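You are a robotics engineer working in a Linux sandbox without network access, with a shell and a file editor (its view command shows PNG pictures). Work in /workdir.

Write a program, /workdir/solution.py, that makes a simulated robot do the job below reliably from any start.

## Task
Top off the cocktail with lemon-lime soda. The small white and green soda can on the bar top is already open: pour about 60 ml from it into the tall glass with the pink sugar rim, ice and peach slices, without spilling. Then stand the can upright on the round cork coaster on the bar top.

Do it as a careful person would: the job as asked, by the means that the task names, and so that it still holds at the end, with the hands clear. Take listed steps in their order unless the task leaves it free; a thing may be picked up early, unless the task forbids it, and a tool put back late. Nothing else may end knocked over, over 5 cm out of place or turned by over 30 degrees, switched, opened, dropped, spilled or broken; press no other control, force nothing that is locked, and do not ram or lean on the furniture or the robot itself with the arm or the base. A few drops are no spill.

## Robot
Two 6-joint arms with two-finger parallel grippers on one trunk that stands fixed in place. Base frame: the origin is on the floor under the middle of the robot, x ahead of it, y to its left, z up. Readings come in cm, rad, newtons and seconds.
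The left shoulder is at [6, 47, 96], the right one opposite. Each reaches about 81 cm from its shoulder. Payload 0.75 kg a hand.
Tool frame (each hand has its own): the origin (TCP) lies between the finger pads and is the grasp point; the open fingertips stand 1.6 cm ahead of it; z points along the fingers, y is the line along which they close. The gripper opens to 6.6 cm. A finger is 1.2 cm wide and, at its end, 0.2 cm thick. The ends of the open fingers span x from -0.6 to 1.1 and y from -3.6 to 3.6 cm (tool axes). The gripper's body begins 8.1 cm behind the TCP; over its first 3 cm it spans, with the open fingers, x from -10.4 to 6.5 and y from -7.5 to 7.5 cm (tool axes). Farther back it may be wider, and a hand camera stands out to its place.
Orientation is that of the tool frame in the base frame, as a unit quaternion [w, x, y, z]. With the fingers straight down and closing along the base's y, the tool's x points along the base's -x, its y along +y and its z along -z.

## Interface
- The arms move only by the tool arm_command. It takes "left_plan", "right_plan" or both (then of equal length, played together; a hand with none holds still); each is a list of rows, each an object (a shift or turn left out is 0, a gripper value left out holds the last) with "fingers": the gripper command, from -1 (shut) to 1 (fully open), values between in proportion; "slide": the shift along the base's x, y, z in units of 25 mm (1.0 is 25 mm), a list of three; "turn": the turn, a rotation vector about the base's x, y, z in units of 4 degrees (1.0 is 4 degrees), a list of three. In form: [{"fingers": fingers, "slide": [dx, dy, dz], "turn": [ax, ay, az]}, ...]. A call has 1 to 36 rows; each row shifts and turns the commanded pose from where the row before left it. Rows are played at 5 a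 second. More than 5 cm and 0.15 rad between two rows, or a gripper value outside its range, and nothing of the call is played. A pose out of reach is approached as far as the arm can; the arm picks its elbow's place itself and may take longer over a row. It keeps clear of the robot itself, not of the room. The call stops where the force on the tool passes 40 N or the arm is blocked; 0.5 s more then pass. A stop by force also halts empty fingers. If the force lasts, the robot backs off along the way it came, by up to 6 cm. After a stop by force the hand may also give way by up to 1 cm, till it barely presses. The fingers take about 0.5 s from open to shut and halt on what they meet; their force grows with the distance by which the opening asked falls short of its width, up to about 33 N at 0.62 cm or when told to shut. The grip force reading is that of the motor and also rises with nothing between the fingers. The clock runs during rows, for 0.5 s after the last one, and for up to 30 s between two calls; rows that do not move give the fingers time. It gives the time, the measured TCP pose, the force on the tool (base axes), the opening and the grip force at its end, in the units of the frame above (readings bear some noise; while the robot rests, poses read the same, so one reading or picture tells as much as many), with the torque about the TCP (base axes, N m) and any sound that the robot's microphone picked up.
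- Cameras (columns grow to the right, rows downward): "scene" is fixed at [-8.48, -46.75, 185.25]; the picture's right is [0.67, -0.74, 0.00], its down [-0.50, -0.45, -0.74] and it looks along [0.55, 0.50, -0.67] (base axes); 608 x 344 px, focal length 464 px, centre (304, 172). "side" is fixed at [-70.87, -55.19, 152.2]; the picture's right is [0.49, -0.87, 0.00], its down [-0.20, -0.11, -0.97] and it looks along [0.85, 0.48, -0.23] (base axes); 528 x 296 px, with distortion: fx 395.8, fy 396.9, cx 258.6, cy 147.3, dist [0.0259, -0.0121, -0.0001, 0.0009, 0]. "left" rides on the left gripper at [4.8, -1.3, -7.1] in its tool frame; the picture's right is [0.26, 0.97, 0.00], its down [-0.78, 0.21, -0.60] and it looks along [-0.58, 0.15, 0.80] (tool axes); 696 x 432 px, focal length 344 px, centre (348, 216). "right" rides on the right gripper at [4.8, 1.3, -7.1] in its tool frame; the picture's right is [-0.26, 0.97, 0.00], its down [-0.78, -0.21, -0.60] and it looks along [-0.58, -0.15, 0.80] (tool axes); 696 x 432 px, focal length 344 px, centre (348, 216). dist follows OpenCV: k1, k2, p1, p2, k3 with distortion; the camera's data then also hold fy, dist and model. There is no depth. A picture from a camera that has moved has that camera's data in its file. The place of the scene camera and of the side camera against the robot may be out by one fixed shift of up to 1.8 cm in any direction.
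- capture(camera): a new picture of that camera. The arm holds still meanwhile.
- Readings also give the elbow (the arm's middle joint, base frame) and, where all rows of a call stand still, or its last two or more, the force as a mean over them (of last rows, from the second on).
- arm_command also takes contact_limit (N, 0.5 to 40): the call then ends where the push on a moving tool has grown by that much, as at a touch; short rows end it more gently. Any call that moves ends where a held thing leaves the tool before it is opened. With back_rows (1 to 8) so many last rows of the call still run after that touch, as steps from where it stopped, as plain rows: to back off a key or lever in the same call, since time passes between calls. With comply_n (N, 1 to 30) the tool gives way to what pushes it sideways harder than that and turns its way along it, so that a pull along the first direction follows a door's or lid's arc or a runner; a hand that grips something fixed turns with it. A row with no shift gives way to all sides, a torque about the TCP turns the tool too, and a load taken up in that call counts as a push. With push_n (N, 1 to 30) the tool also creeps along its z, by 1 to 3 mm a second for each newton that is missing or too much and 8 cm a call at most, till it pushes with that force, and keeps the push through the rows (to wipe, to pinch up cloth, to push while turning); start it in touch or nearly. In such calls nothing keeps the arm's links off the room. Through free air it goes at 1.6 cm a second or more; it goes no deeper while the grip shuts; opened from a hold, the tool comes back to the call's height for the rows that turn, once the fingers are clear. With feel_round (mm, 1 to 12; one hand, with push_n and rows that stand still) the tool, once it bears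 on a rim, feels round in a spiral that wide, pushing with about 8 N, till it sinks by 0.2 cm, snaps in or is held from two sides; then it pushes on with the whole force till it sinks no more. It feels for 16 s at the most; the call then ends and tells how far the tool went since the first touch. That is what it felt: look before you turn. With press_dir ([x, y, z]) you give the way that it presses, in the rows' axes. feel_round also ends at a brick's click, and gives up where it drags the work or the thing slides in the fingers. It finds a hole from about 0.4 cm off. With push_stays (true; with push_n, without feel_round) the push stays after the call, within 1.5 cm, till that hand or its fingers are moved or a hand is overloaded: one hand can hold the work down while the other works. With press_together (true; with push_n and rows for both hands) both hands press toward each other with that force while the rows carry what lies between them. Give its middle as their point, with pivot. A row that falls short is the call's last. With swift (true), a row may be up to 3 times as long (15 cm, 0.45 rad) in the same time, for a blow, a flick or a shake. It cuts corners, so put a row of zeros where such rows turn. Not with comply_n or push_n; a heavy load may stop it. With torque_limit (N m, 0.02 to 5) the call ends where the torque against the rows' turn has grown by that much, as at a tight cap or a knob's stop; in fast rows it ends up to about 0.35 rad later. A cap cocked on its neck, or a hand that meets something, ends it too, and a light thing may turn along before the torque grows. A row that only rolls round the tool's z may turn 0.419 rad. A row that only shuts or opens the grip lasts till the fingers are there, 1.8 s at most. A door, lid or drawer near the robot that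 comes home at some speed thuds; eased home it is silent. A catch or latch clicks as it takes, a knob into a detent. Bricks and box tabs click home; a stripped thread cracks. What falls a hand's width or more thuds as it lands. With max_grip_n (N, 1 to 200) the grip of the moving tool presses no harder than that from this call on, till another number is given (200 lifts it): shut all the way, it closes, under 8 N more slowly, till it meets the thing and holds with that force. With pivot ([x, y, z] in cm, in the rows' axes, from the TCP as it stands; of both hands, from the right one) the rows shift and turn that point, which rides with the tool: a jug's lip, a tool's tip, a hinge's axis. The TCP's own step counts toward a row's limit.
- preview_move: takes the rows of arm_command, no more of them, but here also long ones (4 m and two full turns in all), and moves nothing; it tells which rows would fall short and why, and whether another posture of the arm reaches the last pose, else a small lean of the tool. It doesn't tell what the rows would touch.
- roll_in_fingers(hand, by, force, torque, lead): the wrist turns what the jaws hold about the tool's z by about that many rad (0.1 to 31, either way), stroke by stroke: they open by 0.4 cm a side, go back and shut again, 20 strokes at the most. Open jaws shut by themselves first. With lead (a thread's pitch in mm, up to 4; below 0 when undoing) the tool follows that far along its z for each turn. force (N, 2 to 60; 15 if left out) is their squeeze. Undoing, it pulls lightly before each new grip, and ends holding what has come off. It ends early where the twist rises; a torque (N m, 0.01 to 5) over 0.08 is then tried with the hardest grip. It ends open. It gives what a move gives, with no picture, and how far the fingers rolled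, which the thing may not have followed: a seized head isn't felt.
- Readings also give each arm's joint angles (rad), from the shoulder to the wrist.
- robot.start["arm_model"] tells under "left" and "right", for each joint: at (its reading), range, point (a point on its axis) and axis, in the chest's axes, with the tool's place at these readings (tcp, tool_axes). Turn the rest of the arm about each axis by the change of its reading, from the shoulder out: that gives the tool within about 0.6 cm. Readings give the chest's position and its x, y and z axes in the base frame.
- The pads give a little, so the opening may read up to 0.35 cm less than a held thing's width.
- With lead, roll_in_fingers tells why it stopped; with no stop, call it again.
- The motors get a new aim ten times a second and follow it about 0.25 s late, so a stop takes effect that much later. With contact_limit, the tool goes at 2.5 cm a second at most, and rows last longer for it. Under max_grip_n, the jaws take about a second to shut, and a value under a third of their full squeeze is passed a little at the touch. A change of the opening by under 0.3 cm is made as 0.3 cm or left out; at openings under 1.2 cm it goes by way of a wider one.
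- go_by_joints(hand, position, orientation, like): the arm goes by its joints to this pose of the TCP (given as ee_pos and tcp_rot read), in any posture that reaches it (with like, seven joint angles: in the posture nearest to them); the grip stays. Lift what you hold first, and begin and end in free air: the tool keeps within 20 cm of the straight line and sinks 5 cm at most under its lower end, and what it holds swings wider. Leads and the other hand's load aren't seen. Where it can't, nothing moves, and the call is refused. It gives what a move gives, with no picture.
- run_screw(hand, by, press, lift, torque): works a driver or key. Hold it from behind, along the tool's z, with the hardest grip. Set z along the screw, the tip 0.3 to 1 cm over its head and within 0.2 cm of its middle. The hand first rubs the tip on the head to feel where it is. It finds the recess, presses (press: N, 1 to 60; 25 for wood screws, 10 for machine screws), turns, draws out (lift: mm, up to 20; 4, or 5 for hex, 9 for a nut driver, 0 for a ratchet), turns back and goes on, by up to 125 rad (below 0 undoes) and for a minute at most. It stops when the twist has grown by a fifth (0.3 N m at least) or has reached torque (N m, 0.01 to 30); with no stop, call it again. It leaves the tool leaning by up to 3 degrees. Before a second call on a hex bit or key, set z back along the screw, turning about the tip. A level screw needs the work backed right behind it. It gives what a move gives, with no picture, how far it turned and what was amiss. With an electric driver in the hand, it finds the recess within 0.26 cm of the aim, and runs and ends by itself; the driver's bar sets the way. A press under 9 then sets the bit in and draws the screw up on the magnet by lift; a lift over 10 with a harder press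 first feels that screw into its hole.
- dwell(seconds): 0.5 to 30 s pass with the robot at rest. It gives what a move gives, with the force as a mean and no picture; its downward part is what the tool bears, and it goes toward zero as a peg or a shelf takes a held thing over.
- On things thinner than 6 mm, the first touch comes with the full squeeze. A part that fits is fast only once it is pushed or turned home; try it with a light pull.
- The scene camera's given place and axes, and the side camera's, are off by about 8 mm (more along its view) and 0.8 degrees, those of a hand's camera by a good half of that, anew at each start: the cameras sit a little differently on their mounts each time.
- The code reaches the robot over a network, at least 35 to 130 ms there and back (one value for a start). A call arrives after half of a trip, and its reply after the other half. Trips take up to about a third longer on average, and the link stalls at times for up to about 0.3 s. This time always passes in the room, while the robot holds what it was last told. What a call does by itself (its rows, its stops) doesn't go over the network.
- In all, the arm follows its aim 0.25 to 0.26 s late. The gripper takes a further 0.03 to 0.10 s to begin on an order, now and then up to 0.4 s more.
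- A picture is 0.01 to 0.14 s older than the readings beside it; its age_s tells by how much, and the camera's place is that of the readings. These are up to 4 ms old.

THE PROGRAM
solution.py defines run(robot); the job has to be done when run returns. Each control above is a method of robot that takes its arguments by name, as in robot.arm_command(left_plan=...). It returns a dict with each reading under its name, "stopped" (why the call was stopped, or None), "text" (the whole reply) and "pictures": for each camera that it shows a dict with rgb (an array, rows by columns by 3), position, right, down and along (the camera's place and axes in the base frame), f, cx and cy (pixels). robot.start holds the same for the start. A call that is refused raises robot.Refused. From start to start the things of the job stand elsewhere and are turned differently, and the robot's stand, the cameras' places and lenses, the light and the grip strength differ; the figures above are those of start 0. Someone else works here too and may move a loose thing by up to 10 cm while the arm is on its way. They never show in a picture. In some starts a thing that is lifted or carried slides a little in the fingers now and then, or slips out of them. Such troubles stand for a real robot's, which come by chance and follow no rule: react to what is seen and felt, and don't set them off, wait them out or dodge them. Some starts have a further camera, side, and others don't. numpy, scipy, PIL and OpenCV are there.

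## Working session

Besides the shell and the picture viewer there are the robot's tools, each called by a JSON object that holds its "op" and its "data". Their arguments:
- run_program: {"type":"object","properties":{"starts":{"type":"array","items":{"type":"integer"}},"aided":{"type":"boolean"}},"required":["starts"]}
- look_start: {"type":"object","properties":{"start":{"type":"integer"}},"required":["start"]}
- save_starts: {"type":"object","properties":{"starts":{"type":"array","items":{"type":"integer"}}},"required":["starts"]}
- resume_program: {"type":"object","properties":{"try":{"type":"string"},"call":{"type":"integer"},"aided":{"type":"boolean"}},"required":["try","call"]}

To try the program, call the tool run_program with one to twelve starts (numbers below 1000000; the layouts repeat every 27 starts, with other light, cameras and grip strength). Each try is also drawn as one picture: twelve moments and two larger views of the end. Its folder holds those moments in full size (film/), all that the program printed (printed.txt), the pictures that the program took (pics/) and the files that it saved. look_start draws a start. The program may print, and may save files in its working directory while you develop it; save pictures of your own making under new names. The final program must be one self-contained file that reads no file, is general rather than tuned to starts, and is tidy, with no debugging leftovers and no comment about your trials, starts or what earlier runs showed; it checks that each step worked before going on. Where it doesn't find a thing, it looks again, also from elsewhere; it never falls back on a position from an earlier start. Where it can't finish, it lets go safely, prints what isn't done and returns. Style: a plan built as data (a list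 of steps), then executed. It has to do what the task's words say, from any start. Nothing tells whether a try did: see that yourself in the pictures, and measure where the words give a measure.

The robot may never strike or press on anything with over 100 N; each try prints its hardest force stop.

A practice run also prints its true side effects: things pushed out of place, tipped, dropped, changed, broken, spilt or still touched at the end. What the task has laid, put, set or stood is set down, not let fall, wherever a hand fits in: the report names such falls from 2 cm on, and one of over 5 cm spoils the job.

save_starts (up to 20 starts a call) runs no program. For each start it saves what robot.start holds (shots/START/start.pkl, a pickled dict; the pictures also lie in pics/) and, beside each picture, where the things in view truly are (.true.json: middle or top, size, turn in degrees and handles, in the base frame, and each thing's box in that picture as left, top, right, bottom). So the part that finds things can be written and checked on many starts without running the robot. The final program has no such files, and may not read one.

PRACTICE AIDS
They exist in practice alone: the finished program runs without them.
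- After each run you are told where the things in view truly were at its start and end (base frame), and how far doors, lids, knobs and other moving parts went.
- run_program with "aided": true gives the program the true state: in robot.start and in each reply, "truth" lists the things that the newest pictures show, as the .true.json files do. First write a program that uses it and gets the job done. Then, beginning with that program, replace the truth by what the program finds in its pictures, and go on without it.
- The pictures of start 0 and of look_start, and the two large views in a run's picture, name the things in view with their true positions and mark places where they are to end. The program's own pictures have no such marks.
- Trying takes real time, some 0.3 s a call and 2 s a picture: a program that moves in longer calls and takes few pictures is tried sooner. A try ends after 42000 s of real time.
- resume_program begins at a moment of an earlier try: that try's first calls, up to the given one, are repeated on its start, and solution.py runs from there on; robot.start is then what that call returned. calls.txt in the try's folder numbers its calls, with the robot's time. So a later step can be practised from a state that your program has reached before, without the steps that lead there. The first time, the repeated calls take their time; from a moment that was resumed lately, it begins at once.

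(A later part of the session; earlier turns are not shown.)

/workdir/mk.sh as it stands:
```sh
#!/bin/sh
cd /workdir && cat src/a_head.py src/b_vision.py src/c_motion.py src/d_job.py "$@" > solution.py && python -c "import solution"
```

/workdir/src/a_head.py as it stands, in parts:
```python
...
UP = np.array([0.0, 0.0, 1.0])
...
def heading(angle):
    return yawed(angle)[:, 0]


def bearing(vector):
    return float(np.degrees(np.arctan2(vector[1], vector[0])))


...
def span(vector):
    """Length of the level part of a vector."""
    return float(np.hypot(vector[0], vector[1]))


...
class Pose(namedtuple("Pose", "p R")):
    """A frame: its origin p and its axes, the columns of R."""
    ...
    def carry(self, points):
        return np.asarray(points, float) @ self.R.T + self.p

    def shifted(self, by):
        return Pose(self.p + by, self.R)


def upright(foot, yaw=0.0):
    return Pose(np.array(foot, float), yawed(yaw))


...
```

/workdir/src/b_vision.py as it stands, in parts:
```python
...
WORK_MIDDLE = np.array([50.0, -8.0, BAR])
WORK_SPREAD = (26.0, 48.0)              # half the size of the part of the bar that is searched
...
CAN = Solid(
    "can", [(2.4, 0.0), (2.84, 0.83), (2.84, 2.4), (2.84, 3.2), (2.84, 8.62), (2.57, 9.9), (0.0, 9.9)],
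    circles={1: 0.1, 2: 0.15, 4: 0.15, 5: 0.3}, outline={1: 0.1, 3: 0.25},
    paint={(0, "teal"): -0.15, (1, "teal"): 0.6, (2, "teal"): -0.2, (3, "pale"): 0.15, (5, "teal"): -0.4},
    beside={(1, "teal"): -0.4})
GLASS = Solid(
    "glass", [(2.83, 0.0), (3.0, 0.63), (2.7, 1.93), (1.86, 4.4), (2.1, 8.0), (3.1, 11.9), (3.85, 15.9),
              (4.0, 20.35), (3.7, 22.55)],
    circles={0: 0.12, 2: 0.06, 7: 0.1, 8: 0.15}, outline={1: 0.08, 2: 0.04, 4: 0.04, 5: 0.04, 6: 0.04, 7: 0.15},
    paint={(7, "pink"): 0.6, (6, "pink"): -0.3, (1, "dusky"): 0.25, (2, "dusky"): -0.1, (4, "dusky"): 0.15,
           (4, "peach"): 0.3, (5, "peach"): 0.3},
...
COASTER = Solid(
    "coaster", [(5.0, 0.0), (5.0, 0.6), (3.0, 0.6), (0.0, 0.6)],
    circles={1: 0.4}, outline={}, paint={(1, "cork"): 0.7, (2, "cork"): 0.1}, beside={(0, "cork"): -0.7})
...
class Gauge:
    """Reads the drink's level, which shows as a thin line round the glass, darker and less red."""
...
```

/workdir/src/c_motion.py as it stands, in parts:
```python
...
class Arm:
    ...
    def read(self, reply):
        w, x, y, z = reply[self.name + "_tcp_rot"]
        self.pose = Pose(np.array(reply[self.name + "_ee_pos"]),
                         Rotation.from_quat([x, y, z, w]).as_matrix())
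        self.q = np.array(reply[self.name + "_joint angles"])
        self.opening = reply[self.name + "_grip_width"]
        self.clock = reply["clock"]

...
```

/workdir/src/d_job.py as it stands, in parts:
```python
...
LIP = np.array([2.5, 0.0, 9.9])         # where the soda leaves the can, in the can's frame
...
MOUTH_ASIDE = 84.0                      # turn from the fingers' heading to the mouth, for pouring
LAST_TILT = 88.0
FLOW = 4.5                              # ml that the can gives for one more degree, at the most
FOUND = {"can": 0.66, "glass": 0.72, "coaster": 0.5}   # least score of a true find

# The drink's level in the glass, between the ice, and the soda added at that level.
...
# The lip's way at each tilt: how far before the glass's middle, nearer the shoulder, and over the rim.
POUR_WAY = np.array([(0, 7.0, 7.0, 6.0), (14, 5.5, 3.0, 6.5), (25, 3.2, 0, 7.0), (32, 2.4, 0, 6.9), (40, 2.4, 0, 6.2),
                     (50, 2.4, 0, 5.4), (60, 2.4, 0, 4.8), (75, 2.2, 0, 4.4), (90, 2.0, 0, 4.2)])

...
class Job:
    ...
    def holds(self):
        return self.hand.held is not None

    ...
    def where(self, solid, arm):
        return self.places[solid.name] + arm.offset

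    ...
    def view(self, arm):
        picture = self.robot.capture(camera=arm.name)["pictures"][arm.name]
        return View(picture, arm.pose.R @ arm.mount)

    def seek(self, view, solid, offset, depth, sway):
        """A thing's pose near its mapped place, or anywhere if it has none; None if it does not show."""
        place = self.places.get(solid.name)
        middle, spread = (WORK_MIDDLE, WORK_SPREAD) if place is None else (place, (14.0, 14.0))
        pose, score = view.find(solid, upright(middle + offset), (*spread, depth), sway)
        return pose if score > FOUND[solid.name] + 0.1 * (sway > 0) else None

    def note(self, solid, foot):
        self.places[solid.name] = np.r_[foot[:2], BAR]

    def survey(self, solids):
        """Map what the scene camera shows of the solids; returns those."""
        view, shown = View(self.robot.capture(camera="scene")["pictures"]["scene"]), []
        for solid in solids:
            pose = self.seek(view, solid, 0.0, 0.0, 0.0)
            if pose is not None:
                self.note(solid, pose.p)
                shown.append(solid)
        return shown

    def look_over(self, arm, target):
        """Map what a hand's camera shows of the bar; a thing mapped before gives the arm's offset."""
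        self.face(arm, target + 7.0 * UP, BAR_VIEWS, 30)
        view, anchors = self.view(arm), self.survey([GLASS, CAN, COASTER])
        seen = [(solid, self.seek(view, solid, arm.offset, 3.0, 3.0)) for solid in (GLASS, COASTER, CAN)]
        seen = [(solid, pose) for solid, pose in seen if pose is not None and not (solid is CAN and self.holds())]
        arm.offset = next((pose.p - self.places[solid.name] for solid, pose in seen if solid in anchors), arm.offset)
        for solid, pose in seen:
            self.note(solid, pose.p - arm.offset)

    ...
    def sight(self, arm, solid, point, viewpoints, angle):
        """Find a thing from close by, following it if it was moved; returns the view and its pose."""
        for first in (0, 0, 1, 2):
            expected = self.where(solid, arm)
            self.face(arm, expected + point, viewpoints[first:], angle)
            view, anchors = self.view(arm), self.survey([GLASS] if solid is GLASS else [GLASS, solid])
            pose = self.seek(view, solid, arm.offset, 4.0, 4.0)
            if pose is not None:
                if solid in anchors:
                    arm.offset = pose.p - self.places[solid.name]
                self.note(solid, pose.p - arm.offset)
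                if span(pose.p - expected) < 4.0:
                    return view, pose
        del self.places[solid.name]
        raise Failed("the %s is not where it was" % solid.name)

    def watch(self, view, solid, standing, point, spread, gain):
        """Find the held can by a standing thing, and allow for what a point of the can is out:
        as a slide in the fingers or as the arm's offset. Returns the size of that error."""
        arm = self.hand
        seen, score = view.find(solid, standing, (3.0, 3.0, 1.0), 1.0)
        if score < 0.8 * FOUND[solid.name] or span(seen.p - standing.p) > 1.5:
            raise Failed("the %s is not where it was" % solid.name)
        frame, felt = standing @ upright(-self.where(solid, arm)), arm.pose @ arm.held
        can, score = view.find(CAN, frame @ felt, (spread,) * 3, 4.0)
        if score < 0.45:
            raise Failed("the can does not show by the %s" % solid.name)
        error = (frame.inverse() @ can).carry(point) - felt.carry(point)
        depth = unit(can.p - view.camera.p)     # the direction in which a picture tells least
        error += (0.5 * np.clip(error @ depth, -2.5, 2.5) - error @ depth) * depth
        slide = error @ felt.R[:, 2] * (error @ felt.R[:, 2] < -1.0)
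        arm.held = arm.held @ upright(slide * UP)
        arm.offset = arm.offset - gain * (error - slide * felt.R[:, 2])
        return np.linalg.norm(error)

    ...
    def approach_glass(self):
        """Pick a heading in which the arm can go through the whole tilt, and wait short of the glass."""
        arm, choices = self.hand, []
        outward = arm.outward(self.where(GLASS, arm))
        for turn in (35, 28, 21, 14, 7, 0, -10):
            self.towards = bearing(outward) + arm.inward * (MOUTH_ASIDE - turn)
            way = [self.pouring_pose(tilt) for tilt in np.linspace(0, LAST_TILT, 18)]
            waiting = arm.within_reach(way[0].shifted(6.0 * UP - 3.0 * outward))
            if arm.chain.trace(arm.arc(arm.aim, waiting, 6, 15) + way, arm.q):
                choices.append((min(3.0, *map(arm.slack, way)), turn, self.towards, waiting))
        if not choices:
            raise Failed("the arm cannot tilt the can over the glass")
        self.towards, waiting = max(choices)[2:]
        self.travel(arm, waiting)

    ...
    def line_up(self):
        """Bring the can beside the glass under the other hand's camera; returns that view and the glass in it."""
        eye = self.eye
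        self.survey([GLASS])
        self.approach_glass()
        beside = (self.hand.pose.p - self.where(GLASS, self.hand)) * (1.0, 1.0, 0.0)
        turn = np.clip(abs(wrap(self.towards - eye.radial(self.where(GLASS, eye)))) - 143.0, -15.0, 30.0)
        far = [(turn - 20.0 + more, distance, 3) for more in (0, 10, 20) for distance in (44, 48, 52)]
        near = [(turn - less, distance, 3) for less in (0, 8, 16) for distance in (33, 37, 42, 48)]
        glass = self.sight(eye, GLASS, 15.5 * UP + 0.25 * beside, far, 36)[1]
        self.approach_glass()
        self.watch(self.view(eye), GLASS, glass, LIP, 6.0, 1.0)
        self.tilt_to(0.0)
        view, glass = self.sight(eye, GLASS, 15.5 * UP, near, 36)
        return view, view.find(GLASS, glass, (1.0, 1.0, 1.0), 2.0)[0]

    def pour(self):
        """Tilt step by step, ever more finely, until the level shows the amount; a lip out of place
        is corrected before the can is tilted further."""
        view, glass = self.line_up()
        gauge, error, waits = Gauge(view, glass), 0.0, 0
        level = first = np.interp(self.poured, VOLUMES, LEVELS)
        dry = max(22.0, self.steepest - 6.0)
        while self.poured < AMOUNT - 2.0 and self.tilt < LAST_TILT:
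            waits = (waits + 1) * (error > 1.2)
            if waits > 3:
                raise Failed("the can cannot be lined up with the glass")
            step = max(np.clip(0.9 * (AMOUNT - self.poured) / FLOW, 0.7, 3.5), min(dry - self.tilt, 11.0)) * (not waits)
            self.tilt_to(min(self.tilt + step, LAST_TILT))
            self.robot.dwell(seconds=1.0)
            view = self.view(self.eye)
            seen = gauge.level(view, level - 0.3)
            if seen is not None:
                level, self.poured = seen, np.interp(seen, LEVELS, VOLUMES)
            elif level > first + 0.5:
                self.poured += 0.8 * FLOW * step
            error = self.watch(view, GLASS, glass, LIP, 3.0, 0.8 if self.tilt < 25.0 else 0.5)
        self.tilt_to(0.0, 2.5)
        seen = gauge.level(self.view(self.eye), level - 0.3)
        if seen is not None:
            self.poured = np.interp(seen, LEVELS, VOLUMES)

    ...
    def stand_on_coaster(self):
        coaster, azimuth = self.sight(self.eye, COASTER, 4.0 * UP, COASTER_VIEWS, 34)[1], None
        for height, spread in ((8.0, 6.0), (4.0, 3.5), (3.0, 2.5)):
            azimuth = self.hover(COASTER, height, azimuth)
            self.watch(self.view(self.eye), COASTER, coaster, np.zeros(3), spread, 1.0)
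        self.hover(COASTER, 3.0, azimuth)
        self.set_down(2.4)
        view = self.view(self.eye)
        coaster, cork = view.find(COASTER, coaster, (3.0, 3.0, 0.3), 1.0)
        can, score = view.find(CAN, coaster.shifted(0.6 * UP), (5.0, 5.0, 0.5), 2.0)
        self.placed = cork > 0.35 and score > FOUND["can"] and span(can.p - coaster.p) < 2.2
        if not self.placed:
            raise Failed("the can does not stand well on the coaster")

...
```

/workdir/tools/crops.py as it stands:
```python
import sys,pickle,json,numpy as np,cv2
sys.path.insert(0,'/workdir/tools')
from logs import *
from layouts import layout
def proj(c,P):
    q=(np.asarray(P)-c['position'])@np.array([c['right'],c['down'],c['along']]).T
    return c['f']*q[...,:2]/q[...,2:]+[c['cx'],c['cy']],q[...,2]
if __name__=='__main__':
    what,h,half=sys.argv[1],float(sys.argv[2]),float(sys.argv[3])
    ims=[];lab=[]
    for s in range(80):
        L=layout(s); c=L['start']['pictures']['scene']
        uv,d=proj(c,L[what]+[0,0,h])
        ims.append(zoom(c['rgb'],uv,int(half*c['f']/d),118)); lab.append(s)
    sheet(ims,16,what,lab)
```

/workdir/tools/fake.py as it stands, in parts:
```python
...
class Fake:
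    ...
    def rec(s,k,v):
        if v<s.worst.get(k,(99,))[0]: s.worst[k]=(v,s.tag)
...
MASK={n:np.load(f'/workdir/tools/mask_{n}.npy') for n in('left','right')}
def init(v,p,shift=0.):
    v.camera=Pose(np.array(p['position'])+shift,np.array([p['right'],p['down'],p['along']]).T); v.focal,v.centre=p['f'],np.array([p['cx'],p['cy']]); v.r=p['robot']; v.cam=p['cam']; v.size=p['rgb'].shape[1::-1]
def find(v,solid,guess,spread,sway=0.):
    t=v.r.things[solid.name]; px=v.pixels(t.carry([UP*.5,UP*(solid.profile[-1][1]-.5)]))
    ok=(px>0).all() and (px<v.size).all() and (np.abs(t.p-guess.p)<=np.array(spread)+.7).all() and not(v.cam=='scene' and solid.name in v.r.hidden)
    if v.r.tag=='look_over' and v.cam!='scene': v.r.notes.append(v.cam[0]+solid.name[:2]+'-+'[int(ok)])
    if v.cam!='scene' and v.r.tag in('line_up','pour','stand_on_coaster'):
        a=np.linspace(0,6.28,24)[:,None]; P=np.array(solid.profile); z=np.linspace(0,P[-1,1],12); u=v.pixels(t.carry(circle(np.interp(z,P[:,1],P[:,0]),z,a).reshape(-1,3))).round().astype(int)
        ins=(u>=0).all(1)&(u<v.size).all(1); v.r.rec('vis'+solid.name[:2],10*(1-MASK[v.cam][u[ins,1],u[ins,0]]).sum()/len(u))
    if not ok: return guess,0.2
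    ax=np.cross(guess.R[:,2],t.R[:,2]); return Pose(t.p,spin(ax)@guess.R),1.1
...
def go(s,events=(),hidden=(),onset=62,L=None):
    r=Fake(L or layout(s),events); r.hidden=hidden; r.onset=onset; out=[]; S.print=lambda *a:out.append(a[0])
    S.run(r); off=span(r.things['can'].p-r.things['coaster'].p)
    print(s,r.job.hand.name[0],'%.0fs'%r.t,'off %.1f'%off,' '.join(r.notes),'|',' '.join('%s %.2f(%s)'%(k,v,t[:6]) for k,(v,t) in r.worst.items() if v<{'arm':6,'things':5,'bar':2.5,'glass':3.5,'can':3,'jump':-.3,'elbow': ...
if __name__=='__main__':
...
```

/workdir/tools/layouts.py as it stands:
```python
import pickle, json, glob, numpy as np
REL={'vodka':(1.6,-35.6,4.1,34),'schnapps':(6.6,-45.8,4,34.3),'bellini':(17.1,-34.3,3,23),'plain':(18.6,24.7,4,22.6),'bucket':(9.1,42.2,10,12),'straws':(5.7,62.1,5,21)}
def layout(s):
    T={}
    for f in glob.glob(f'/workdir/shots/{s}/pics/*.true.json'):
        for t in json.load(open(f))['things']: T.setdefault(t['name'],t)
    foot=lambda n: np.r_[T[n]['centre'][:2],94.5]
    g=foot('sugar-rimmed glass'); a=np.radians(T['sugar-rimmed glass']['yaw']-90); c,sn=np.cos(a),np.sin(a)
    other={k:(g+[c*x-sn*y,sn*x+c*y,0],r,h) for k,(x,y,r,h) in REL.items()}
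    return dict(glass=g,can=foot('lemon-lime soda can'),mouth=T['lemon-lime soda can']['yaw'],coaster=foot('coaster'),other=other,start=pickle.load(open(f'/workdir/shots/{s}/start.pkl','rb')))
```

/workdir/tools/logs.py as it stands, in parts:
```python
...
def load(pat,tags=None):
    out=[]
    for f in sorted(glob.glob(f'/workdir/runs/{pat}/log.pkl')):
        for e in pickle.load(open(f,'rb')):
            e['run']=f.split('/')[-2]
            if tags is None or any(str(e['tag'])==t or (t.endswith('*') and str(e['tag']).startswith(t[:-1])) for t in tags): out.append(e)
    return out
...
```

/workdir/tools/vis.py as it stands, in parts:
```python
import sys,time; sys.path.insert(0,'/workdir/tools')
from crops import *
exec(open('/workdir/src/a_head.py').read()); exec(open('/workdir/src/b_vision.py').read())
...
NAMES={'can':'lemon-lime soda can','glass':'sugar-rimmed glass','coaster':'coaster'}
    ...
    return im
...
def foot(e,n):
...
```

```bash
cd /workdir/tools && cat > t_scores.py <<'E'
from vis import *
from collections import defaultdict
D=defaultdict(list)
for e in load(sys.argv[1]):
    for f in e['fits']:
        name,pose,sc,guess,spread,sway,cam=f; T=e['truth'].get(NAMES[name])
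        P=Pose(*pose); h={'can':4.95,'glass':11.3,'coaster':.3}[name]
        ok=T is not None and np.linalg.norm(P.carry(h*UP)-T['centre'])<(6 if e['cam']=='scene' else 5.2)
        D[('scene' if e['cam']=='scene' else e['tag'],name,spread[0] if e['cam']!='scene' else 0,ok)].append(round(float(sc),2))
for k in sorted(D):
    v=sorted(D[k]); print(k,len(v),v[:9] if k[3] else v[::-1][:9],'median',v[len(v)//2])
E
python t_scores.py '02[2-3]*'
```

```text
('grasp', 'can', 3, np.True_) 38 [1.11, 1.12, 1.18, 1.19, 1.2, 1.21, 1.23, 1.23, 1.23] median 1.29
('grasp', 'can', 5, np.True_) 19 [1.11, 1.11, 1.18, 1.19, 1.2, 1.21, 1.23, 1.24, 1.24] median 1.25
('line_up', 'can', 3.0, np.True_) 10 [0.87, 0.89, 0.89, 0.9, 0.92, 0.92, 0.93, 0.93, 0.94] median 0.92
('line_up', 'can', 6.0, np.False_) 1 [0.45] median 0.45
('line_up', 'can', 6.0, np.True_) 10 [0.92, 0.92, 0.97, 0.99, 1.01, 1.03, 1.04, 1.08, 1.08] median 1.03
('line_up', 'glass', 1.0, np.False_) 1 [0.91] median 0.91
('line_up', 'glass', 1.0, np.True_) 10 [1.24, 1.25, 1.25, 1.26, 1.26, 1.27, 1.28, 1.28, 1.29] median 1.27
('line_up', 'glass', 3.0, np.True_) 21 [1.18, 1.2, 1.21, 1.21, 1.22, 1.23, 1.23, 1.23, 1.23] median 1.24
('line_up', 'glass', 14.0, np.False_) 2 [0.92, 0.91] median 0.92
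('line_up', 'glass', 14.0, np.True_) 21 [1.17, 1.18, 1.19, 1.2, 1.23, 1.24, 1.25, 1.25, 1.25] median 1.26
('look_over', 'can', 14.0, np.False_) 2 [0.48, 0.39] median 0.48
('look_over', 'can', 14.0, np.True_) 15 [0.51, 0.53, 0.83, 0.97, 0.98, 1.01, 1.02, 1.07, 1.09] median 1.07
('look_over', 'can', 26.0, np.False_) 2 [0.42, 0.31] median 0.42
('look_over', 'can', 26.0, np.True_) 2 [0.94, 1.01] median 1.01
('look_over', 'coaster', 14.0, np.False_) 1 [0.05] median 0.05
('look_over', 'coaster', 14.0, np.True_) 19 [0.34, 0.36, 0.4, 0.7, 0.8, 0.83, 0.85, 0.89, 0.9] median 0.9
('look_over', 'coaster', 26.0, np.True_) 1 [0.66] median 0.66
('look_over', 'glass', 14.0, np.True_) 21 [0.7, 0.92, 0.96, 0.97, 1.03, 1.09, 1.1, 1.12, 1.16] median 1.17
('pour', 'can', 3.0, np.False_) 4 [0.94, 0.79, 0.64, 0.31] median 0.79
('pour', 'can', 3.0, np.True_) 180 [0.49, 0.54, 0.55, 0.57, 0.57, 0.57, 0.59, 0.61, 0.61] median 0.87
('pour', 'glass', 3.0, np.False_) 1 [0.89] median 0.89
('pour', 'glass', 3.0, np.True_) 183 [1.21, 1.22, 1.22, 1.23, 1.23, 1.23, 1.23, 1.23, 1.23] median 1.27
('read_lid', 'can', 14.0, np.True_) 20 [1.01, 1.04, 1.06, 1.09, 1.1, 1.12, 1.12, 1.13, 1.14] median 1.14
('scene', 'can', 0, np.False_) 5 [0.54, 0.53, 0.46, 0.35, 0.31] median 0.46
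('scene', 'can', 0, np.True_) 44 [0.33, 0.41, 0.48, 0.48, 0.48, 0.49, 0.5, 0.69, 0.69] median 0.84
('scene', 'coaster', 0, np.False_) 1 [0.21] median 0.21
('scene', 'coaster', 0, np.True_) 56 [0.21, 0.26, 0.39, 0.41, 0.56, 0.56, 0.56, 0.56, 0.57] median 0.73
('scene', 'glass', 0, np.True_) 109 [0.34, 0.38, 0.5, 0.56, 0.63, 0.64, 0.67, 0.69, 0.7] median 1.08
('stand_on_coaster', 'can', 2.5, np.True_) 7 [0.95, 0.96, 0.97, 1.01, 1.05, 1.11, 1.12] median 1.01
('stand_on_coaster', 'can', 3.5, np.True_) 8 [0.9, 0.95, 0.98, 1.03, 1.09, 1.1, 1.14, 1.15] median 1.09
('stand_on_coaster', 'can', 5.0, np.True_) 7 [1.13, 1.19, 1.2, 1.22, 1.22, 1.23, 1.27] median 1.22
('stand_on_coaster', 'can', 6.0, np.True_) 9 [0.93, 0.96, 1.02, 1.02, 1.06, 1.08, 1.11, 1.12, 1.22] median 1.06
('stand_on_coaster', 'coaster', 3.0, np.True_) 32 [0.51, 0.58, 0.58, 0.58, 0.62, 0.62, 0.63, 0.63, 0.64] median 0.8
('stand_on_coaster', 'coaster', 14.0, np.True_) 25 [0.51, 0.51, 0.51, 0.52, 0.52, 0.53, 0.53, 0.54, 0.54] median 0.59
```

```bash
cd /workdir && python - <<'E'
p='src/d_job.py'; s=open(p).read()
s=s.replace('''FOUND = {"can": 0.66, "glass": 0.72, "coaster": 0.5}   # least score of a true find
''','''
# Least score of a true find, for the scene camera and for a hand's camera.
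FAR_SCORE = {"can": 0.66, "glass": 0.72, "coaster": 0.5}
NEAR_SCORE = {"can": 0.76, "glass": 1.0, "coaster": 0.5}
''')
s=s.replace('''POUR_WAY = np.array([(0, 7.0, 7.0, 6.0), (14, 5.5, 3.0, 6.5), (25, 3.2, 0, 7.0), (32, 2.4, 0, 6.9), (40, 2.4, 0, 6.2),
                     (50, 2.4, 0, 5.4), (60, 2.4, 0, 4.8), (75, 2.2, 0, 4.4), (90, 2.0, 0, 4.2)])''',
'''POUR_WAY = np.array([(0, 6.0, 4.5, 10.0), (6, 4.3, 2.0, 10.6), (13, 2.7, 0, 10.6), (22, 2.5, 0, 8.9), (32, 2.4, 0, 7.2),
                     (40, 2.4, 0, 6.3), (50, 2.4, 0, 5.6), (60, 2.4, 0, 5.1), (75, 2.2, 0, 4.7), (90, 2.0, 0, 4.4)])''')
old=s[s.index("    def seek(self"):s.index("    def note(self")]
s=s.replace(old,'''    def seek(self, view, solid, offset, depth, sway):
        """Best pose and score of a thing near its mapped place, or anywhere if it has none."""
        place = self.places.get(solid.name)
        middle, spread = (WORK_MIDDLE, WORK_SPREAD) if place is None else (place, (14.0, 14.0))
        return view.find(solid, upright(middle + offset), (*spread, depth), sway)

''')
s=s.replace('''            pose = self.seek(view, solid, 0.0, 0.0, 0.0)
            if pose is not None:
''','''            pose, score = self.seek(view, solid, 0.0, 0.0, 0.0)
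            unmoved = solid.name in self.places and span(pose.p - self.places[solid.name]) < 0.7
            if score > FAR_SCORE[solid.name] * (0.7 if unmoved else 1.0):
''')
s=s.replace('''        seen = [(solid, self.seek(view, solid, arm.offset, 3.0, 3.0)) for solid in (GLASS, COASTER, CAN)]
        seen = [(solid, pose) for solid, pose in seen if pose is not None and not (solid is CAN and self.holds())]
''','''        solids = [GLASS, COASTER] if self.holds() else [GLASS, COASTER, CAN]
        fits = [(solid, *self.seek(view, solid, arm.offset, 3.0, 3.0)) for solid in solids]
        seen = [(solid, pose) for solid, pose, score in fits if score > NEAR_SCORE[solid.name]]
''')
s=s.replace('''            pose = self.seek(view, solid, arm.offset, 4.0, 4.0)
            if pose is not None:
                if solid in anchors:
                    arm.offset = pose.p - self.places[solid.name]
                self.note(solid, pose.p - arm.offset)
                if span(pose.p - expected) < 4.0:
                    return view, pose
''','''            pose, score = self.seek(view, solid, arm.offset, 4.0, 4.0)
            if score > NEAR_SCORE[solid.name]:
                near = span(pose.p - expected) < 4.0
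                if solid in anchors or (near and arm is self.eye):
                    arm.offset = pose.p - self.places[solid.name]
                self.note(solid, pose.p - arm.offset)
                if near:
                    return view, pose
''')
s=s.replace("if score < 0.8 * FOUND[solid.name] or","if score < 0.8 * NEAR_SCORE[solid.name] or")
s=s.replace("        if score < 0.45:\n","        if score < (0.45 if spread <= 3.0 else 0.65):\n")
s=s.replace('''score > FOUND["can"] and''','''score > NEAR_SCORE["can"] and''')
s=s.replace('''15.5 * UP + 0.25 * beside, far, 36)[1]
        self.approach_glass()
        self.watch(self.view(eye), GLASS, glass, LIP, 6.0, 1.0)
''','''FAR_AIM * UP + SHARE * beside, far, 36)[1]
        for _ in range(3):
            self.approach_glass()
            if self.watch(self.view(eye), GLASS, glass, LIP, 6.0, 1.0) < 2.0:
                break
''')
s=s.replace("GLASS, 15.5 * UP, near, 36)","GLASS, NEAR_AIM * UP, near, 36)")
s=s.replace("LAST_TILT = 88.0\n","LAST_TILT = 88.0\nSHARE, FAR_AIM, NEAR_AIM = 0.5, 15.5, 15.5\n")
s=s.replace("way[0].shifted(6.0 * UP - 3.0 * outward)","way[0].shifted(2.0 * UP - 5.5 * outward)")
s=s.replace('''        gauge, error, waits = Gauge(view, glass), 0.0, 0
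''','''        gauge, error, waits = Gauge(view, glass), self.watch(view, GLASS, glass, LIP, 3.0, 0.8), 0
''')
open(p,'w').write(s)
s=open('tools/fake.py').read()
s=s.replace("v.r.rec('vis'+solid.name[:2],10*(1-MASK[v.cam][u[ins,1],u[ins,0]]).sum()/len(u))",
"v.r.rec('vis'+solid.name[:2],10*(1-MASK[v.cam][u[ins,1],u[ins,0]]).sum()/len(u))\n        if v.r.tag!='stand_on_coaster': k=('far' if span(v.camera.p-v.r.things['glass'].p)>40 else 'near')+solid.name[:2]; v.r.rec(k+'F',DIST[v.cam][u[ins,1],u[ins,0]].min()); v.r.rec(k+'T',min(u[:,1].min(),(v.size[1]-u[:,1]).min()))")
s=s.replace("def init(v,p","DIST={n:cv2.distanceTransform((m==0).astype('u1'),cv2.DIST_L2,3) for n,m in MASK.items()}\ndef init(v,p")
s=s.replace(".get(k,9.8))",".get(k,MARGIN if k[:3] in('far','nea') else 9.8))").replace("def go(","MARGIN=25\ndef go(")
open('tools/fake.py','w').write(s)
E
./mk.sh && cat > tools/t_aim.py <<'E'
import fake; from fake import *
fake.MARGIN=500
for a in ((.25,15.5,15.5),(.45,17,16.5),(.6,17,17.5)):
    S.SHARE,S.FAR_AIM,S.NEAR_AIM=a; print(a)
    for s in (3,8,7,26,14): go(s)
E
cd tools && python t_aim.py | sed 's/.*rel/rel/'
```

```text
(0.25, 15.5, 15.5)
rel135 d33 | elbow 0.63(grasp) glass 3.45(pour) farglF 63.03(line_u) farglT 88.00(line_u) farcaF 55.31(line_u) farcaT 96.00(line_u) nearglF 79.26(line_u) nearglT 46.00(line_u) nearcaF 23.82(pour) nearcaT 51.00(pour) 
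rel135 d33 | elbow 0.55(stand_) arm 4.79(stand_) bar 1.79(let_go) glass 3.18(pour) farglF 63.03(line_u) farglT 89.00(line_u) farcaF 54.36(line_u) farcaT 95.00(line_u) nearglF 79.26(line_u) nearglT 45.00(line_u) nearcaF 23.82(pour) nearcaT 52.00(pour) 
rel135 d33 | elbow 0.62(stand_) things 3.01(look_o) bar 1.79(let_go) glass 3.45(pour) farglF 44.89(line_u) farglT 87.00(line_u) farcaF 69.01(line_u) farcaT 97.00(line_u) nearglF 63.03(line_u) nearglT 45.00(line_u) nearcaF 38.88(pour) nearcaT 52.00(pour) 
rel135 d33 | glass 3.18(pour) farglF 43.93(line_u) farglT 90.00(line_u) farcaF 69.42(line_u) farcaT 93.00(line_u) nearglF 61.12(line_u) nearglT 46.00(line_u) nearcaF 40.25(pour) nearcaT 50.00(pour) 
rel135 d33 | elbow 0.58(approa) glass 3.18(pour) farglF 45.84(line_u) farglT 90.00(line_u) farcaF 68.05(line_u) farcaT 94.00(line_u) nearglF 63.03(line_u) nearglT 46.00(line_u) nearcaF 39.30(pour) nearcaT 50.00(pour) 
(0.45, 17, 16.5)
rel135 d33 | elbow 0.63(grasp) glass 3.45(pour) farglF 38.20(line_u) farglT 72.00(line_u) farcaF 69.42(line_u) nearglF 79.01(line_u) nearglT 36.00(line_u) nearcaF 21.49(pour) nearcaT 61.00(pour) 
rel135 d33 | elbow 0.55(stand_) arm 4.79(stand_) bar 1.79(let_go) glass 3.18(pour) farglF 38.20(line_u) farglT 74.00(line_u) farcaF 68.47(line_u) nearglF 79.01(line_u) nearglT 35.00(line_u) nearcaF 21.91(pour) nearcaT 61.00(pour) 
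rel135 d33 | elbow 0.62(stand_) things 3.01(look_o) bar 1.79(let_go) glass 3.45(pour) farglF 20.06(line_u) farglT 71.00(line_u) farcaF 83.11(line_u) nearglF 60.17(line_u) nearglT 34.00(line_u) nearcaF 35.60(pour) nearcaT 61.00(pour) 
rel135 d33 | glass 3.18(pour) farglF 20.06(line_u) farglT 75.00(line_u) farcaF 82.70(line_u) farcaT 98.00(line_u) nearglF 59.21(line_u) nearglT 36.00(line_u) nearcaF 37.51(pour) nearcaT 59.00(pour) 
rel135 d33 | elbow 0.58(approa) glass 3.18(pour) farglF 21.01(line_u) farglT 75.00(line_u) farcaF 81.74(line_u) farcaT 98.00(line_u) nearglF 60.17(line_u) nearglT 36.00(line_u) nearcaF 36.56(pour) nearcaT 60.00(pour) 
(0.6, 17, 17.5)
rel135 d33 | elbow 0.63(grasp) glass 3.45(pour) nearglF 20.06(line_u) nearglT 25.00(line_u) nearcaF 18.76(pour) nearcaT 70.00(pour) 
rel135 d33 | elbow 0.55(stand_) arm 4.79(stand_) bar 1.79(let_go) glass 3.18(pour) nearglF 21.01(line_u) nearglT 24.00(line_u) nearcaF 19.71(pour) nearcaT 71.00(pour) 
rel135 d33 | elbow 0.62(stand_) things 3.01(look_o) bar 1.79(let_go) glass 3.45(pour) nearglF 1.91(line_u) nearglT 24.00(line_u) nearcaF 32.86(pour) nearcaT 71.00(pour) 
rel135 d33 | glass 3.18(pour) nearglF 2.87(line_u) nearglT 25.00(line_u) nearcaF 34.77(pour) nearcaT 69.00(pour) 
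rel135 d33 | elbow 0.58(approa) glass 3.18(pour) nearglF 3.82(line_u) nearglT 26.00(line_u) nearcaF 33.40(pour) nearcaT 69.00(pour) 
```

```bash
cd /workdir && python - <<'E'
p='src/d_job.py'; s=open(p).read()
s=s.replace("SHARE, FAR_AIM, NEAR_AIM = 0.5, 15.5, 15.5\n","")
s=s.replace('''        beside = (self.hand.pose.p - self.where(GLASS, self.hand)) * (1.0, 1.0, 0.0)
''','''        middle = 15.5 * UP + 2.0 * heading(bearing(self.hand.pose.p - self.where(GLASS, self.hand)))
''')
s=s.replace("FAR_AIM * UP + SHARE * beside","middle").replace("NEAR_AIM * UP","middle")
open(p,'w').write(s)
E
./mk.sh && sed -i 's/^MARGIN=25/MARGIN=38/' tools/fake.py && (python tools/fake.py 0 > /tmp/f0 2>&1 & python tools/fake.py 1 > /tmp/f1 2>&1; wait); sort -n /tmp/f0 /tmp/f1 | sed 's/lgl.*rca.//' | cut -c1-220; sed -n '/^def clear/,/print(aside/p' tools/t_clear.py >/dev/null; python tools/t_clear.py | head -6
```

```text
0 r 144s off 0.0  T T rel133 d32 | elbow 0.69(look_o) bar 1.79(let_go) glass 3.45(pour) 
1 r 118s off 0.0  T rel133 d32 |  
2 r 142s off 0.0  T T rel133 d32 | elbow 0.58(look_o) 
3 l 121s off 0.0  T rel133 d33 | elbow 0.63(grasp) glass 3.45(pour) 
4 r 143s off 0.0  T T rel133 d32 |  
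5 r 121s off 0.0  T rel133 d32 |  
6 r 114s off 0.0  T rel133 d32 |  
7 r 125s off 0.2  T rel133 d33 | elbow 0.62(stand_) things 3.01(look_o) bar 1.79(let_go) glass 3.45(pour) 
8 l 100s off 0.0  rel133 d33 | elbow 0.55(stand_) arm 4.79(stand_) bar 1.79(let_go) glass 3.18(pour) 
9 r 92s off 0.0  rel133 d33 | glass 3.18(pour) 
10 r 144s off 0.0  T T rel133 d32 |  
11 r 98s off 0.0  rel133 d32 | bar 1.79(let_go) 
12 r 118s off 0.0  T rel133 d32 |  
13 r 122s off 0.0  T rel133 d32 | elbow 0.65(look_o) 
14 r 98s off 0.0  rel133 d33 | elbow 0.58(approa) glass 3.18(pour) 
15 r 100s off 0.0  rel133 d32 | elbow 0.74(look_o) 
16 r 123s off 0.0  T rel133 d33 | glass 3.18(pour) 
17 r 96s off 0.0  rel133 d33 | glass 3.18(pour) 
18 r 118s off 0.0  T rel133 d33 | glass 3.18(pour) 
19 r 113s off 0.0  T rel133 d32 |  
20 r 122s off 0.0  T rel133 d33 | glass 3.18(pour) 
21 r 142s off 0.0  T T rel133 d33 | elbow 0.68(look_o) glass 3.18(pour) 
22 r 121s off 0.0  T rel133 d33 | glass 3.18(pour) 
23 r 96s off 0.0  rel133 d32 |  
24 r 96s off 0.0  rel133 d32 |  
25 r 141s off 0.0  T T rel133 d32 | elbow 0.69(look_o) 
26 r 117s off 0.0  T rel133 d33 | glass 3.18(pour) 
74 35 0: 5.5/6.0  7: 2.8/4.7  14: 1.6/4.5  20: 1.7/3.3  25: 2.1/2.5  32: 2.3/1.5  40: 2.7/1.2  50: 3.0/1.5  60: 3.3/1.7  75: 3.7/2.2  90: 4.0/2.0
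74 0 0: 3.6/5.0  7: 2.1/4.6  14: 1.6/4.5  20: 1.7/3.3  25: 2.1/2.5  32: 2.3/1.5  40: 2.7/1.2  50: 3.0/1.5  60: 3.3/1.7  75: 3.7/2.2  90: 4.0/2.0
74 -10 0: 2.9/4.7  7: 1.8/4.6  14: 1.6/4.5  20: 1.7/3.3  25: 2.1/2.5  32: 2.3/1.5  40: 2.7/1.2  50: 3.0/1.5  60: 3.3/1.7  75: 3.7/2.2  90: 4.0/2.0
94 35 0: 5.5/6.0  7: 2.8/4.8  14: 1.6/4.5  20: 1.7/3.4  25: 2.1/2.6  32: 2.3/1.8  40: 2.7/1.2  50: 3.0/0.7  60: 3.3/0.4  75: 3.7/0.4  90: 4.0/0.6
94 0 0: 3.6/4.8  7: 2.1/4.7  14: 1.6/4.5  20: 1.7/3.4  25: 2.1/2.6  32: 2.3/1.8  40: 2.7/1.2  50: 3.0/0.7  60: 3.3/0.4  75: 3.7/0.4  90: 4.0/0.6
94 -10 0: 2.9/4.5  7: 1.8/4.6  14: 1.6/4.5  20: 1.7/3.4  25: 2.1/2.6  32: 2.3/1.8  40: 2.7/1.2  50: 3.0/0.7  60: 3.3/0.4  75: 3.7/0.4  90: 4.0/0.6
```

```bash
cd /workdir && sed -i 's/ - 143.0, -15.0, 30.0)/ - 146.0, -15.0, 30.0)/' src/d_job.py && cat > exp/window.py <<'E'

import os,re
_V={36:(-1.5,0,1.0),63:(-3.0,0,2.5),90:(1.0,0,0),117:(2.0,0,0),144:(0,2.0,0),171:(0,-2.0,1.0)}
_run2=run
def run(robot):
    m=re.search(r'start(\d+)',os.getcwd())
    if m: v=_V[int(m.group(1))]
    else:
        n=len(open('/workdir/exp/counter').read()); open('/workdir/exp/counter','a').write('x'); v=list(_V.values())[n]
    print('variant',v,os.getcwd()); POUR_WAY[2:,1:]+=v
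    _run2(robot)
E
: > exp/counter; ./mk.sh src/dev_log.py exp/window.py
```

```text
(no output)
```

{"op": "run_program", "data": {"starts": [36,63,90,117,144,171], "aided": true}}

```text
start 36: the program ran to its end; ended at 185 s after 102 calls; force stops 0; side effects: none; picture: runs/024_start36/film.png
truly, at the start (base frame, cm): lemon-lime soda can middle [42.5, -20.3, 99.4], turned 89.0 degrees; sugar-rimmed glass middle [54.4, -11.2, 105.8], turned 90.0 degrees; coaster middle [40.3, -6.0, 94.8], turned -38.0 degrees; pour spout middle [56.0, -46.8, 124.6], turned 114.0 degrees; peach vodka bottle middle [56.0, -46.8, 108.8], turned 114.0 degrees; paper straw middle [57.2, 49.9, 105.3], turned -165.0 degrees; paper straw middle [57.0, 51.3, 105.3], turned 166.0 degrees; paper straw middle [57.3, 52.1, 105.3], turned 154.0 degrees; paper straw middle [57.8, 48.8, 105.3], turned -132.0 degrees; paper straw middle [57.8, 52.9, 105.3], turned 143.0 degrees; paper straw middle [58.5, 53.5, 105.3], turned 130.0 degrees; paper straw middle [59.8, 53.9, 105.3], turned 96.0 degrees; paper straw middle [61.8, 48.4, 105.3], turned -46.0 degrees; pour spout middle [61.0, -57.0, 125.2], turned 114.0 degrees; pint glass middle [60.1, 50.9, 102.0], turned 90.0 degrees; paper straw middle [62.5, 49.0, 105.3], turned -35.0 degrees
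truly, at the end (base frame, cm): lemon-lime soda can middle [39.7, -5.3, 100.0], turned 107.0 degrees; sugar-rimmed glass middle [54.4, -11.2, 105.8], turned 90.0 degrees; coaster middle [40.3, -6.0, 94.8], turned -38.0 degrees; ring pull middle [40.0, -6.1, 104.8], turned to -0.0 degrees (shut 0.0, open 85.0); ice cube middle [53.7, -9.9, 116.5], turned 97.0 degrees; pour spout middle [56.0, -46.8, 124.6], turned 114.0 degrees; peach vodka bottle middle [56.0, -46.8, 108.8], turned 114.0 degrees; ice cube middle [58.5, 26.6, 100.1], turned 48.0 degrees; ice cube middle [60.4, 31.7, 99.4], turned -135.0 degrees; ice cube middle [61.1, 25.3, 99.2], turned 108.0 degrees; paper straw middle [57.8, 48.8, 105.3], turned -132.0 degrees; paper straw middle [57.2, 49.9, 105.3], turned -165.0 degrees; ice cube middle [61.4, 28.7, 99.3], turned 106.0 degrees
truly, parts that move: ring pull turns from 0 (shut) to 85 (open) degrees: -0 at the start, -0 to -0 on the way, -0 at the end
variant (-1.5, 0, 1.0) /workdir/runs/024_start36
About 59 ml of soda are in the glass.
calls 102 clock 185.0

start 63: the program ran to its end; ended at 611 s after 311 calls; force stops 0; side effects: spilled 108 ml or g; something was spilt; picture: runs/024_start63/film.png
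truly, at the start (base frame, cm): lemon-lime soda can middle [42.5, -20.3, 99.4], turned 89.0 degrees; sugar-rimmed glass middle [54.4, -11.2, 105.8], turned 90.0 degrees; coaster middle [40.3, -6.0, 94.8], turned -38.0 degrees; pour spout middle [56.0, -46.8, 124.6], turned 114.0 degrees; peach vodka bottle middle [56.0, -46.8, 108.8], turned 114.0 degrees; paper straw middle [57.2, 49.9, 105.3], turned -165.0 degrees; paper straw middle [57.0, 51.3, 105.3], turned 166.0 degrees; paper straw middle [57.3, 52.1, 105.3], turned 154.0 degrees; paper straw middle [57.8, 48.8, 105.3], turned -132.0 degrees; paper straw middle [57.8, 52.9, 105.3], turned 143.0 degrees; paper straw middle [58.5, 53.5, 105.3], turned 130.0 degrees; paper straw middle [59.8, 53.9, 105.3], turned 96.0 degrees; paper straw middle [61.8, 48.4, 105.3], turned -46.0 degrees; pour spout middle [61.0, -57.0, 125.2], turned 114.0 degrees; pint glass middle [60.1, 50.9, 102.0], turned 90.0 degrees; paper straw middle [62.5, 49.0, 105.3], turned -35.0 degrees
truly, at the end (base frame, cm): lemon-lime soda can middle [42.8, -20.4, 99.4], turned 91.0 degrees; sugar-rimmed glass middle [54.4, -11.2, 105.8], turned 90.0 degrees; coaster middle [40.3, -6.0, 94.8], turned -38.0 degrees; ring pull middle [42.8, -21.2, 104.2], turned to -0.0 degrees (shut 0.0, open 85.0); ice cube middle [52.4, -10.7, 113.9], turned 84.0 degrees; ice cube middle [55.1, -12.6, 113.8], turned 88.0 degrees; ice cube middle [53.7, -9.9, 116.5], turned 97.0 degrees; pour spout middle [56.0, -46.8, 124.6], turned 114.0 degrees; ice cube middle [55.4, -9.7, 113.8], turned 85.0 degrees; peach vodka bottle middle [56.0, -46.8, 108.8], turned 114.0 degrees; ice cube middle [59.1, 35.1, 99.3], turned 103.0 degrees; ice cube middle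 [60.4, 31.7, 99.4], turned -135.0 degrees; paper straw middle [57.8, 48.8, 105.3], turned -132.0 degrees; paper straw middle [57.2, 49.9, 105.3], turned -165.0 degrees
truly, parts that move: ring pull turns from 0 (shut) to 85 (open) degrees: -0 at the start, -0 to -0 on the way, -0 at the end
variant (-3.0, 0, 2.5) /workdir/runs/024_start63
Setback: the can does not show by the glass.
Setback: the can does not show by the glass.
Setback: the can does not show by the glass.
Setback: the can does not show by the glass.
Setback: the can does not show by the glass.
Setback: the can does not show by the glass.
About 1 ml of soda are in the glass.
Not done: pour 60 ml into the glass; stand the can on the coaster; clear the hands.
calls 311 clock 611.3

start 90: the program ran to its end; ended at 81 s after 39 calls; force stops 0; side effects: soda is still touched; picture: runs/024_start90/film.png
truly, at the start (base frame, cm): lemon-lime soda can middle [42.5, -20.3, 99.4], turned 89.0 degrees; sugar-rimmed glass middle [54.4, -11.2, 105.8], turned 90.0 degrees; coaster middle [40.3, -6.0, 94.8], turned -38.0 degrees; pour spout middle [56.0, -46.8, 124.6], turned 114.0 degrees; peach vodka bottle middle [56.0, -46.8, 108.8], turned 114.0 degrees; paper straw middle [57.2, 49.9, 105.3], turned -165.0 degrees; paper straw middle [57.0, 51.3, 105.3], turned 166.0 degrees; paper straw middle [57.3, 52.1, 105.3], turned 154.0 degrees; paper straw middle [57.8, 48.8, 105.3], turned -132.0 degrees; paper straw middle [57.8, 52.9, 105.3], turned 143.0 degrees; ring pull middle [42.5, -21.1, 104.2], turned to -0.0 degrees (shut 0.0, open 85.0); paper straw middle [58.5, 53.5, 105.3], turned 130.0 degrees; paper straw middle [59.8, 53.9, 105.3], turned 96.0 degrees; paper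 straw middle [61.8, 48.4, 105.3], turned -46.0 degrees; pour spout middle [61.0, -57.0, 125.2], turned 114.0 degrees; pint glass middle [60.1, 50.9, 102.0], turned 90.0 degrees
truly, at the end (base frame, cm): lemon-lime soda can middle [22.0, -32.7, 113.2], turned 119.0 degrees; sugar-rimmed glass middle [54.4, -11.2, 105.8], turned 90.0 degrees; coaster middle [40.3, -6.0, 94.8], turned -38.0 degrees; ring pull middle [23.6, -32.5, 117.8], turned to -0.0 degrees (shut 0.0, open 85.0); ice cube middle [55.1, -12.6, 113.9], turned 88.0 degrees; ice cube middle [53.7, -9.9, 116.6], turned 97.0 degrees; pour spout middle [56.0, -46.8, 124.6], turned 114.0 degrees; ice cube middle [55.4, -9.7, 113.9], turned 84.0 degrees; peach vodka bottle middle [56.0, -46.8, 108.8], turned 114.0 degrees; ice cube middle [59.1, 35.1, 99.3], turned 103.0 degrees; paper straw middle [57.2, 49.9, 105.3], turned -165.0 degrees; paper straw middle [57.8, 48.8, 105.3], turned -132.0 degrees
truly, parts that move: ring pull turns from 0 (shut) to 85 (open) degrees: -0 at the start, -0 to -0 on the way, -0 at the end
variant (1.0, 0, 0) /workdir/runs/024_start90
Setback: the arm cannot tilt the can over the glass.
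Setback: the arm cannot tilt the can over the glass.
Setback: the arm cannot tilt the can over the glass.
Setback: the arm cannot tilt the can over the glass.
Setback: the arm cannot tilt the can over the glass.
Setback: the arm cannot tilt the can over the glass.
About 0 ml of soda are in the glass.
Setback: the can slipped out of the fingers.
Not done: pour 60 ml into the glass; stand the can on the coaster; clear the hands.
calls 39 clock 81.4

start 117: the program ran to its end; ended at 204 s after 112 calls; force stops 0; side effects: none; picture: runs/024_start117/film.png
truly, at the start (base frame, cm): lemon-lime soda can middle [42.5, -20.3, 99.4], turned 89.0 degrees; sugar-rimmed glass middle [54.4, -11.2, 105.8], turned 90.0 degrees; coaster middle [40.3, -6.0, 94.8], turned -38.0 degrees; pour spout middle [56.0, -46.8, 124.6], turned 114.0 degrees; peach vodka bottle middle [56.0, -46.8, 108.8], turned 114.0 degrees; paper straw middle [57.2, 49.9, 105.3], turned -165.0 degrees; paper straw middle [57.0, 51.3, 105.3], turned 166.0 degrees; paper straw middle [57.3, 52.1, 105.3], turned 154.0 degrees; paper straw middle [57.8, 48.8, 105.3], turned -132.0 degrees; paper straw middle [57.8, 52.9, 105.3], turned 143.0 degrees; paper straw middle [58.5, 53.5, 105.3], turned 130.0 degrees; paper straw middle [59.8, 53.9, 105.3], turned 96.0 degrees; paper straw middle [61.8, 48.4, 105.3], turned -46.0 degrees; pour spout middle [61.0, -57.0, 125.2], turned 114.0 degrees; pint glass middle [60.1, 50.9, 102.0], turned 90.0 degrees; paper straw middle [62.5, 49.0, 105.3], turned -35.0 degrees
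truly, at the end (base frame, cm): lemon-lime soda can middle [40.0, -6.0, 100.0], turned 105.0 degrees; sugar-rimmed glass middle [54.4, -11.2, 105.8], turned 90.0 degrees; coaster middle [40.3, -6.0, 94.8], turned -38.0 degrees; ring pull middle [40.2, -6.8, 104.8], turned to -0.0 degrees (shut 0.0, open 85.0); ice cube middle [55.1, -12.6, 113.7], turned 89.0 degrees; ice cube middle [53.7, -9.9, 116.5], turned 97.0 degrees; pour spout middle [56.0, -46.8, 124.6], turned 114.0 degrees; peach vodka bottle middle [56.0, -46.8, 108.8], turned 114.0 degrees; paper straw middle [57.8, 48.8, 105.3], turned -132.0 degrees
truly, parts that move: ring pull turns from 0 (shut) to 85 (open) degrees: -0 at the start, -0 to -0 on the way, -0 at the end
variant (2.0, 0, 0) /workdir/runs/024_start117
About 60 ml of soda are in the glass.
calls 112 clock 203.9

start 144: the program ran to its end; ended at 213 s after 120 calls; force stops 0; side effects: none; picture: runs/024_start144/film.png
truly, at the start (base frame, cm): lemon-lime soda can middle [42.5, -20.3, 99.4], turned 89.0 degrees; sugar-rimmed glass middle [54.4, -11.2, 105.8], turned 90.0 degrees; coaster middle [40.3, -6.0, 94.8], turned -38.0 degrees; pour spout middle [56.0, -46.8, 124.6], turned 114.0 degrees; peach vodka bottle middle [56.0, -46.8, 108.8], turned 114.0 degrees; paper straw middle [57.2, 49.9, 105.3], turned -165.0 degrees; paper straw middle [57.0, 51.3, 105.3], turned 166.0 degrees; paper straw middle [57.3, 52.1, 105.3], turned 154.0 degrees; paper straw middle [57.8, 48.8, 105.3], turned -132.0 degrees; paper straw middle [57.8, 52.9, 105.3], turned 143.0 degrees; paper straw middle [58.5, 53.5, 105.3], turned 130.0 degrees; paper straw middle [61.8, 48.4, 105.3], turned -46.0 degrees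; pour spout middle [61.0, -57.0, 125.2], turned 114.0 degrees; pint glass middle [60.1, 50.9, 102.0], turned 90.0 degrees; peach schnapps bottle middle [61.0, -57.0, 109.1], turned 114.0 degrees; ice cube middle [57.2, 31.2, 99.5], turned 94.0 degrees
truly, at the end (base frame, cm): lemon-lime soda can middle [39.9, -5.3, 100.0], turned 107.0 degrees; sugar-rimmed glass middle [54.4, -11.2, 105.8], turned 90.0 degrees; coaster middle [40.3, -6.0, 94.8], turned -38.0 degrees; ring pull middle [40.2, -6.1, 104.8], turned to -0.0 degrees (shut 0.0, open 85.0); ice cube middle [55.1, -12.6, 113.8], turned 88.0 degrees; ice cube middle [53.7, -9.9, 116.6], turned 97.0 degrees; pour spout middle [56.0, -46.8, 124.6], turned 114.0 degrees; peach vodka bottle middle [56.0, -46.8, 108.8], turned 114.0 degrees; ice cube middle [57.2, 31.2, 99.5], turned 94.0 degrees; ice cube middle [58.5, 26.6, 100.1], turned 48.0 degrees; ice cube middle [58.1, 28.0, 97.6], turned 106.0 degrees; ice cube middle [60.4, 31.7, 99.4], turned -135.0 degrees; ice cube middle [61.1, 25.3, 99.2], turned 108.0 degrees; ice cube middle [61.4, 28.7, 99.3], turned 106.0 degrees; paper straw middle [57.8, 48.8, 105.3], turned -132.0 degrees; paper straw middle [57.2, 49.9, 105.3], turned -165.0 degrees
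truly, parts that move: ring pull turns from 0 (shut) to 85 (open) degrees: -0 at the start, -0 to -0 on the way, -0 at the end
variant (0, 2.0, 0) /workdir/runs/024_start144
About 60 ml of soda are in the glass.
calls 120 clock 212.6

start 171: the program ran to its end; ended at 203 s after 117 calls; force stops 0; side effects: none; picture: runs/024_start171/film.png
truly, at the start (base frame, cm): lemon-lime soda can middle [42.5, -20.3, 99.4], turned 89.0 degrees; sugar-rimmed glass middle [54.4, -11.2, 105.8], turned 90.0 degrees; coaster middle [40.3, -6.0, 94.8], turned -38.0 degrees; pour spout middle [56.0, -46.8, 124.6], turned 114.0 degrees; peach vodka bottle middle [56.0, -46.8, 108.8], turned 114.0 degrees; paper straw middle [57.2, 49.9, 105.3], turned -165.0 degrees; paper straw middle [57.0, 51.3, 105.3], turned 166.0 degrees; paper straw middle [57.3, 52.1, 105.3], turned 154.0 degrees; paper straw middle [57.8, 48.8, 105.3], turned -132.0 degrees; paper straw middle [57.8, 52.9, 105.3], turned 143.0 degrees; paper straw middle [58.5, 53.5, 105.3], turned 130.0 degrees; paper straw middle [59.8, 53.9, 105.3], turned 96.0 degrees; paper straw middle [61.8, 48.4, 105.3], turned -46.0 degrees; pour spout middle [61.0, -57.0, 125.2], turned 114.0 degrees; pint glass middle [60.1, 50.9, 102.0], turned 90.0 degrees; paper straw middle [62.5, 49.0, 105.3], turned -35.0 degrees
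truly, at the end (base frame, cm): lemon-lime soda can middle [39.9, -5.7, 100.0], turned 106.0 degrees; sugar-rimmed glass middle [54.4, -11.2, 105.8], turned 90.0 degrees; coaster middle [40.3, -6.0, 94.8], turned -38.0 degrees; ring pull middle [40.1, -6.5, 104.8], turned to -0.0 degrees (shut 0.0, open 85.0); ice cube middle [55.1, -12.6, 113.8], turned 88.0 degrees; ice cube middle [53.7, -9.9, 116.6], turned 97.0 degrees; pour spout middle [56.0, -46.8, 124.6], turned 114.0 degrees; peach vodka bottle middle [56.0, -46.8, 108.8], turned 114.0 degrees; paper straw middle [57.8, 48.8, 105.3], turned -132.0 degrees; paper straw middle [57.2, 49.9, 105.3], turned -165.0 degrees
truly, parts that move: ring pull turns from 0 (shut) to 85 (open) degrees: -0 at the start, -0 to -0 on the way, -0 at the end
variant (0, -2.0, 1.0) /workdir/runs/024_start171
About 63 ml of soda are in the glass.
calls 117 clock 202.6
```

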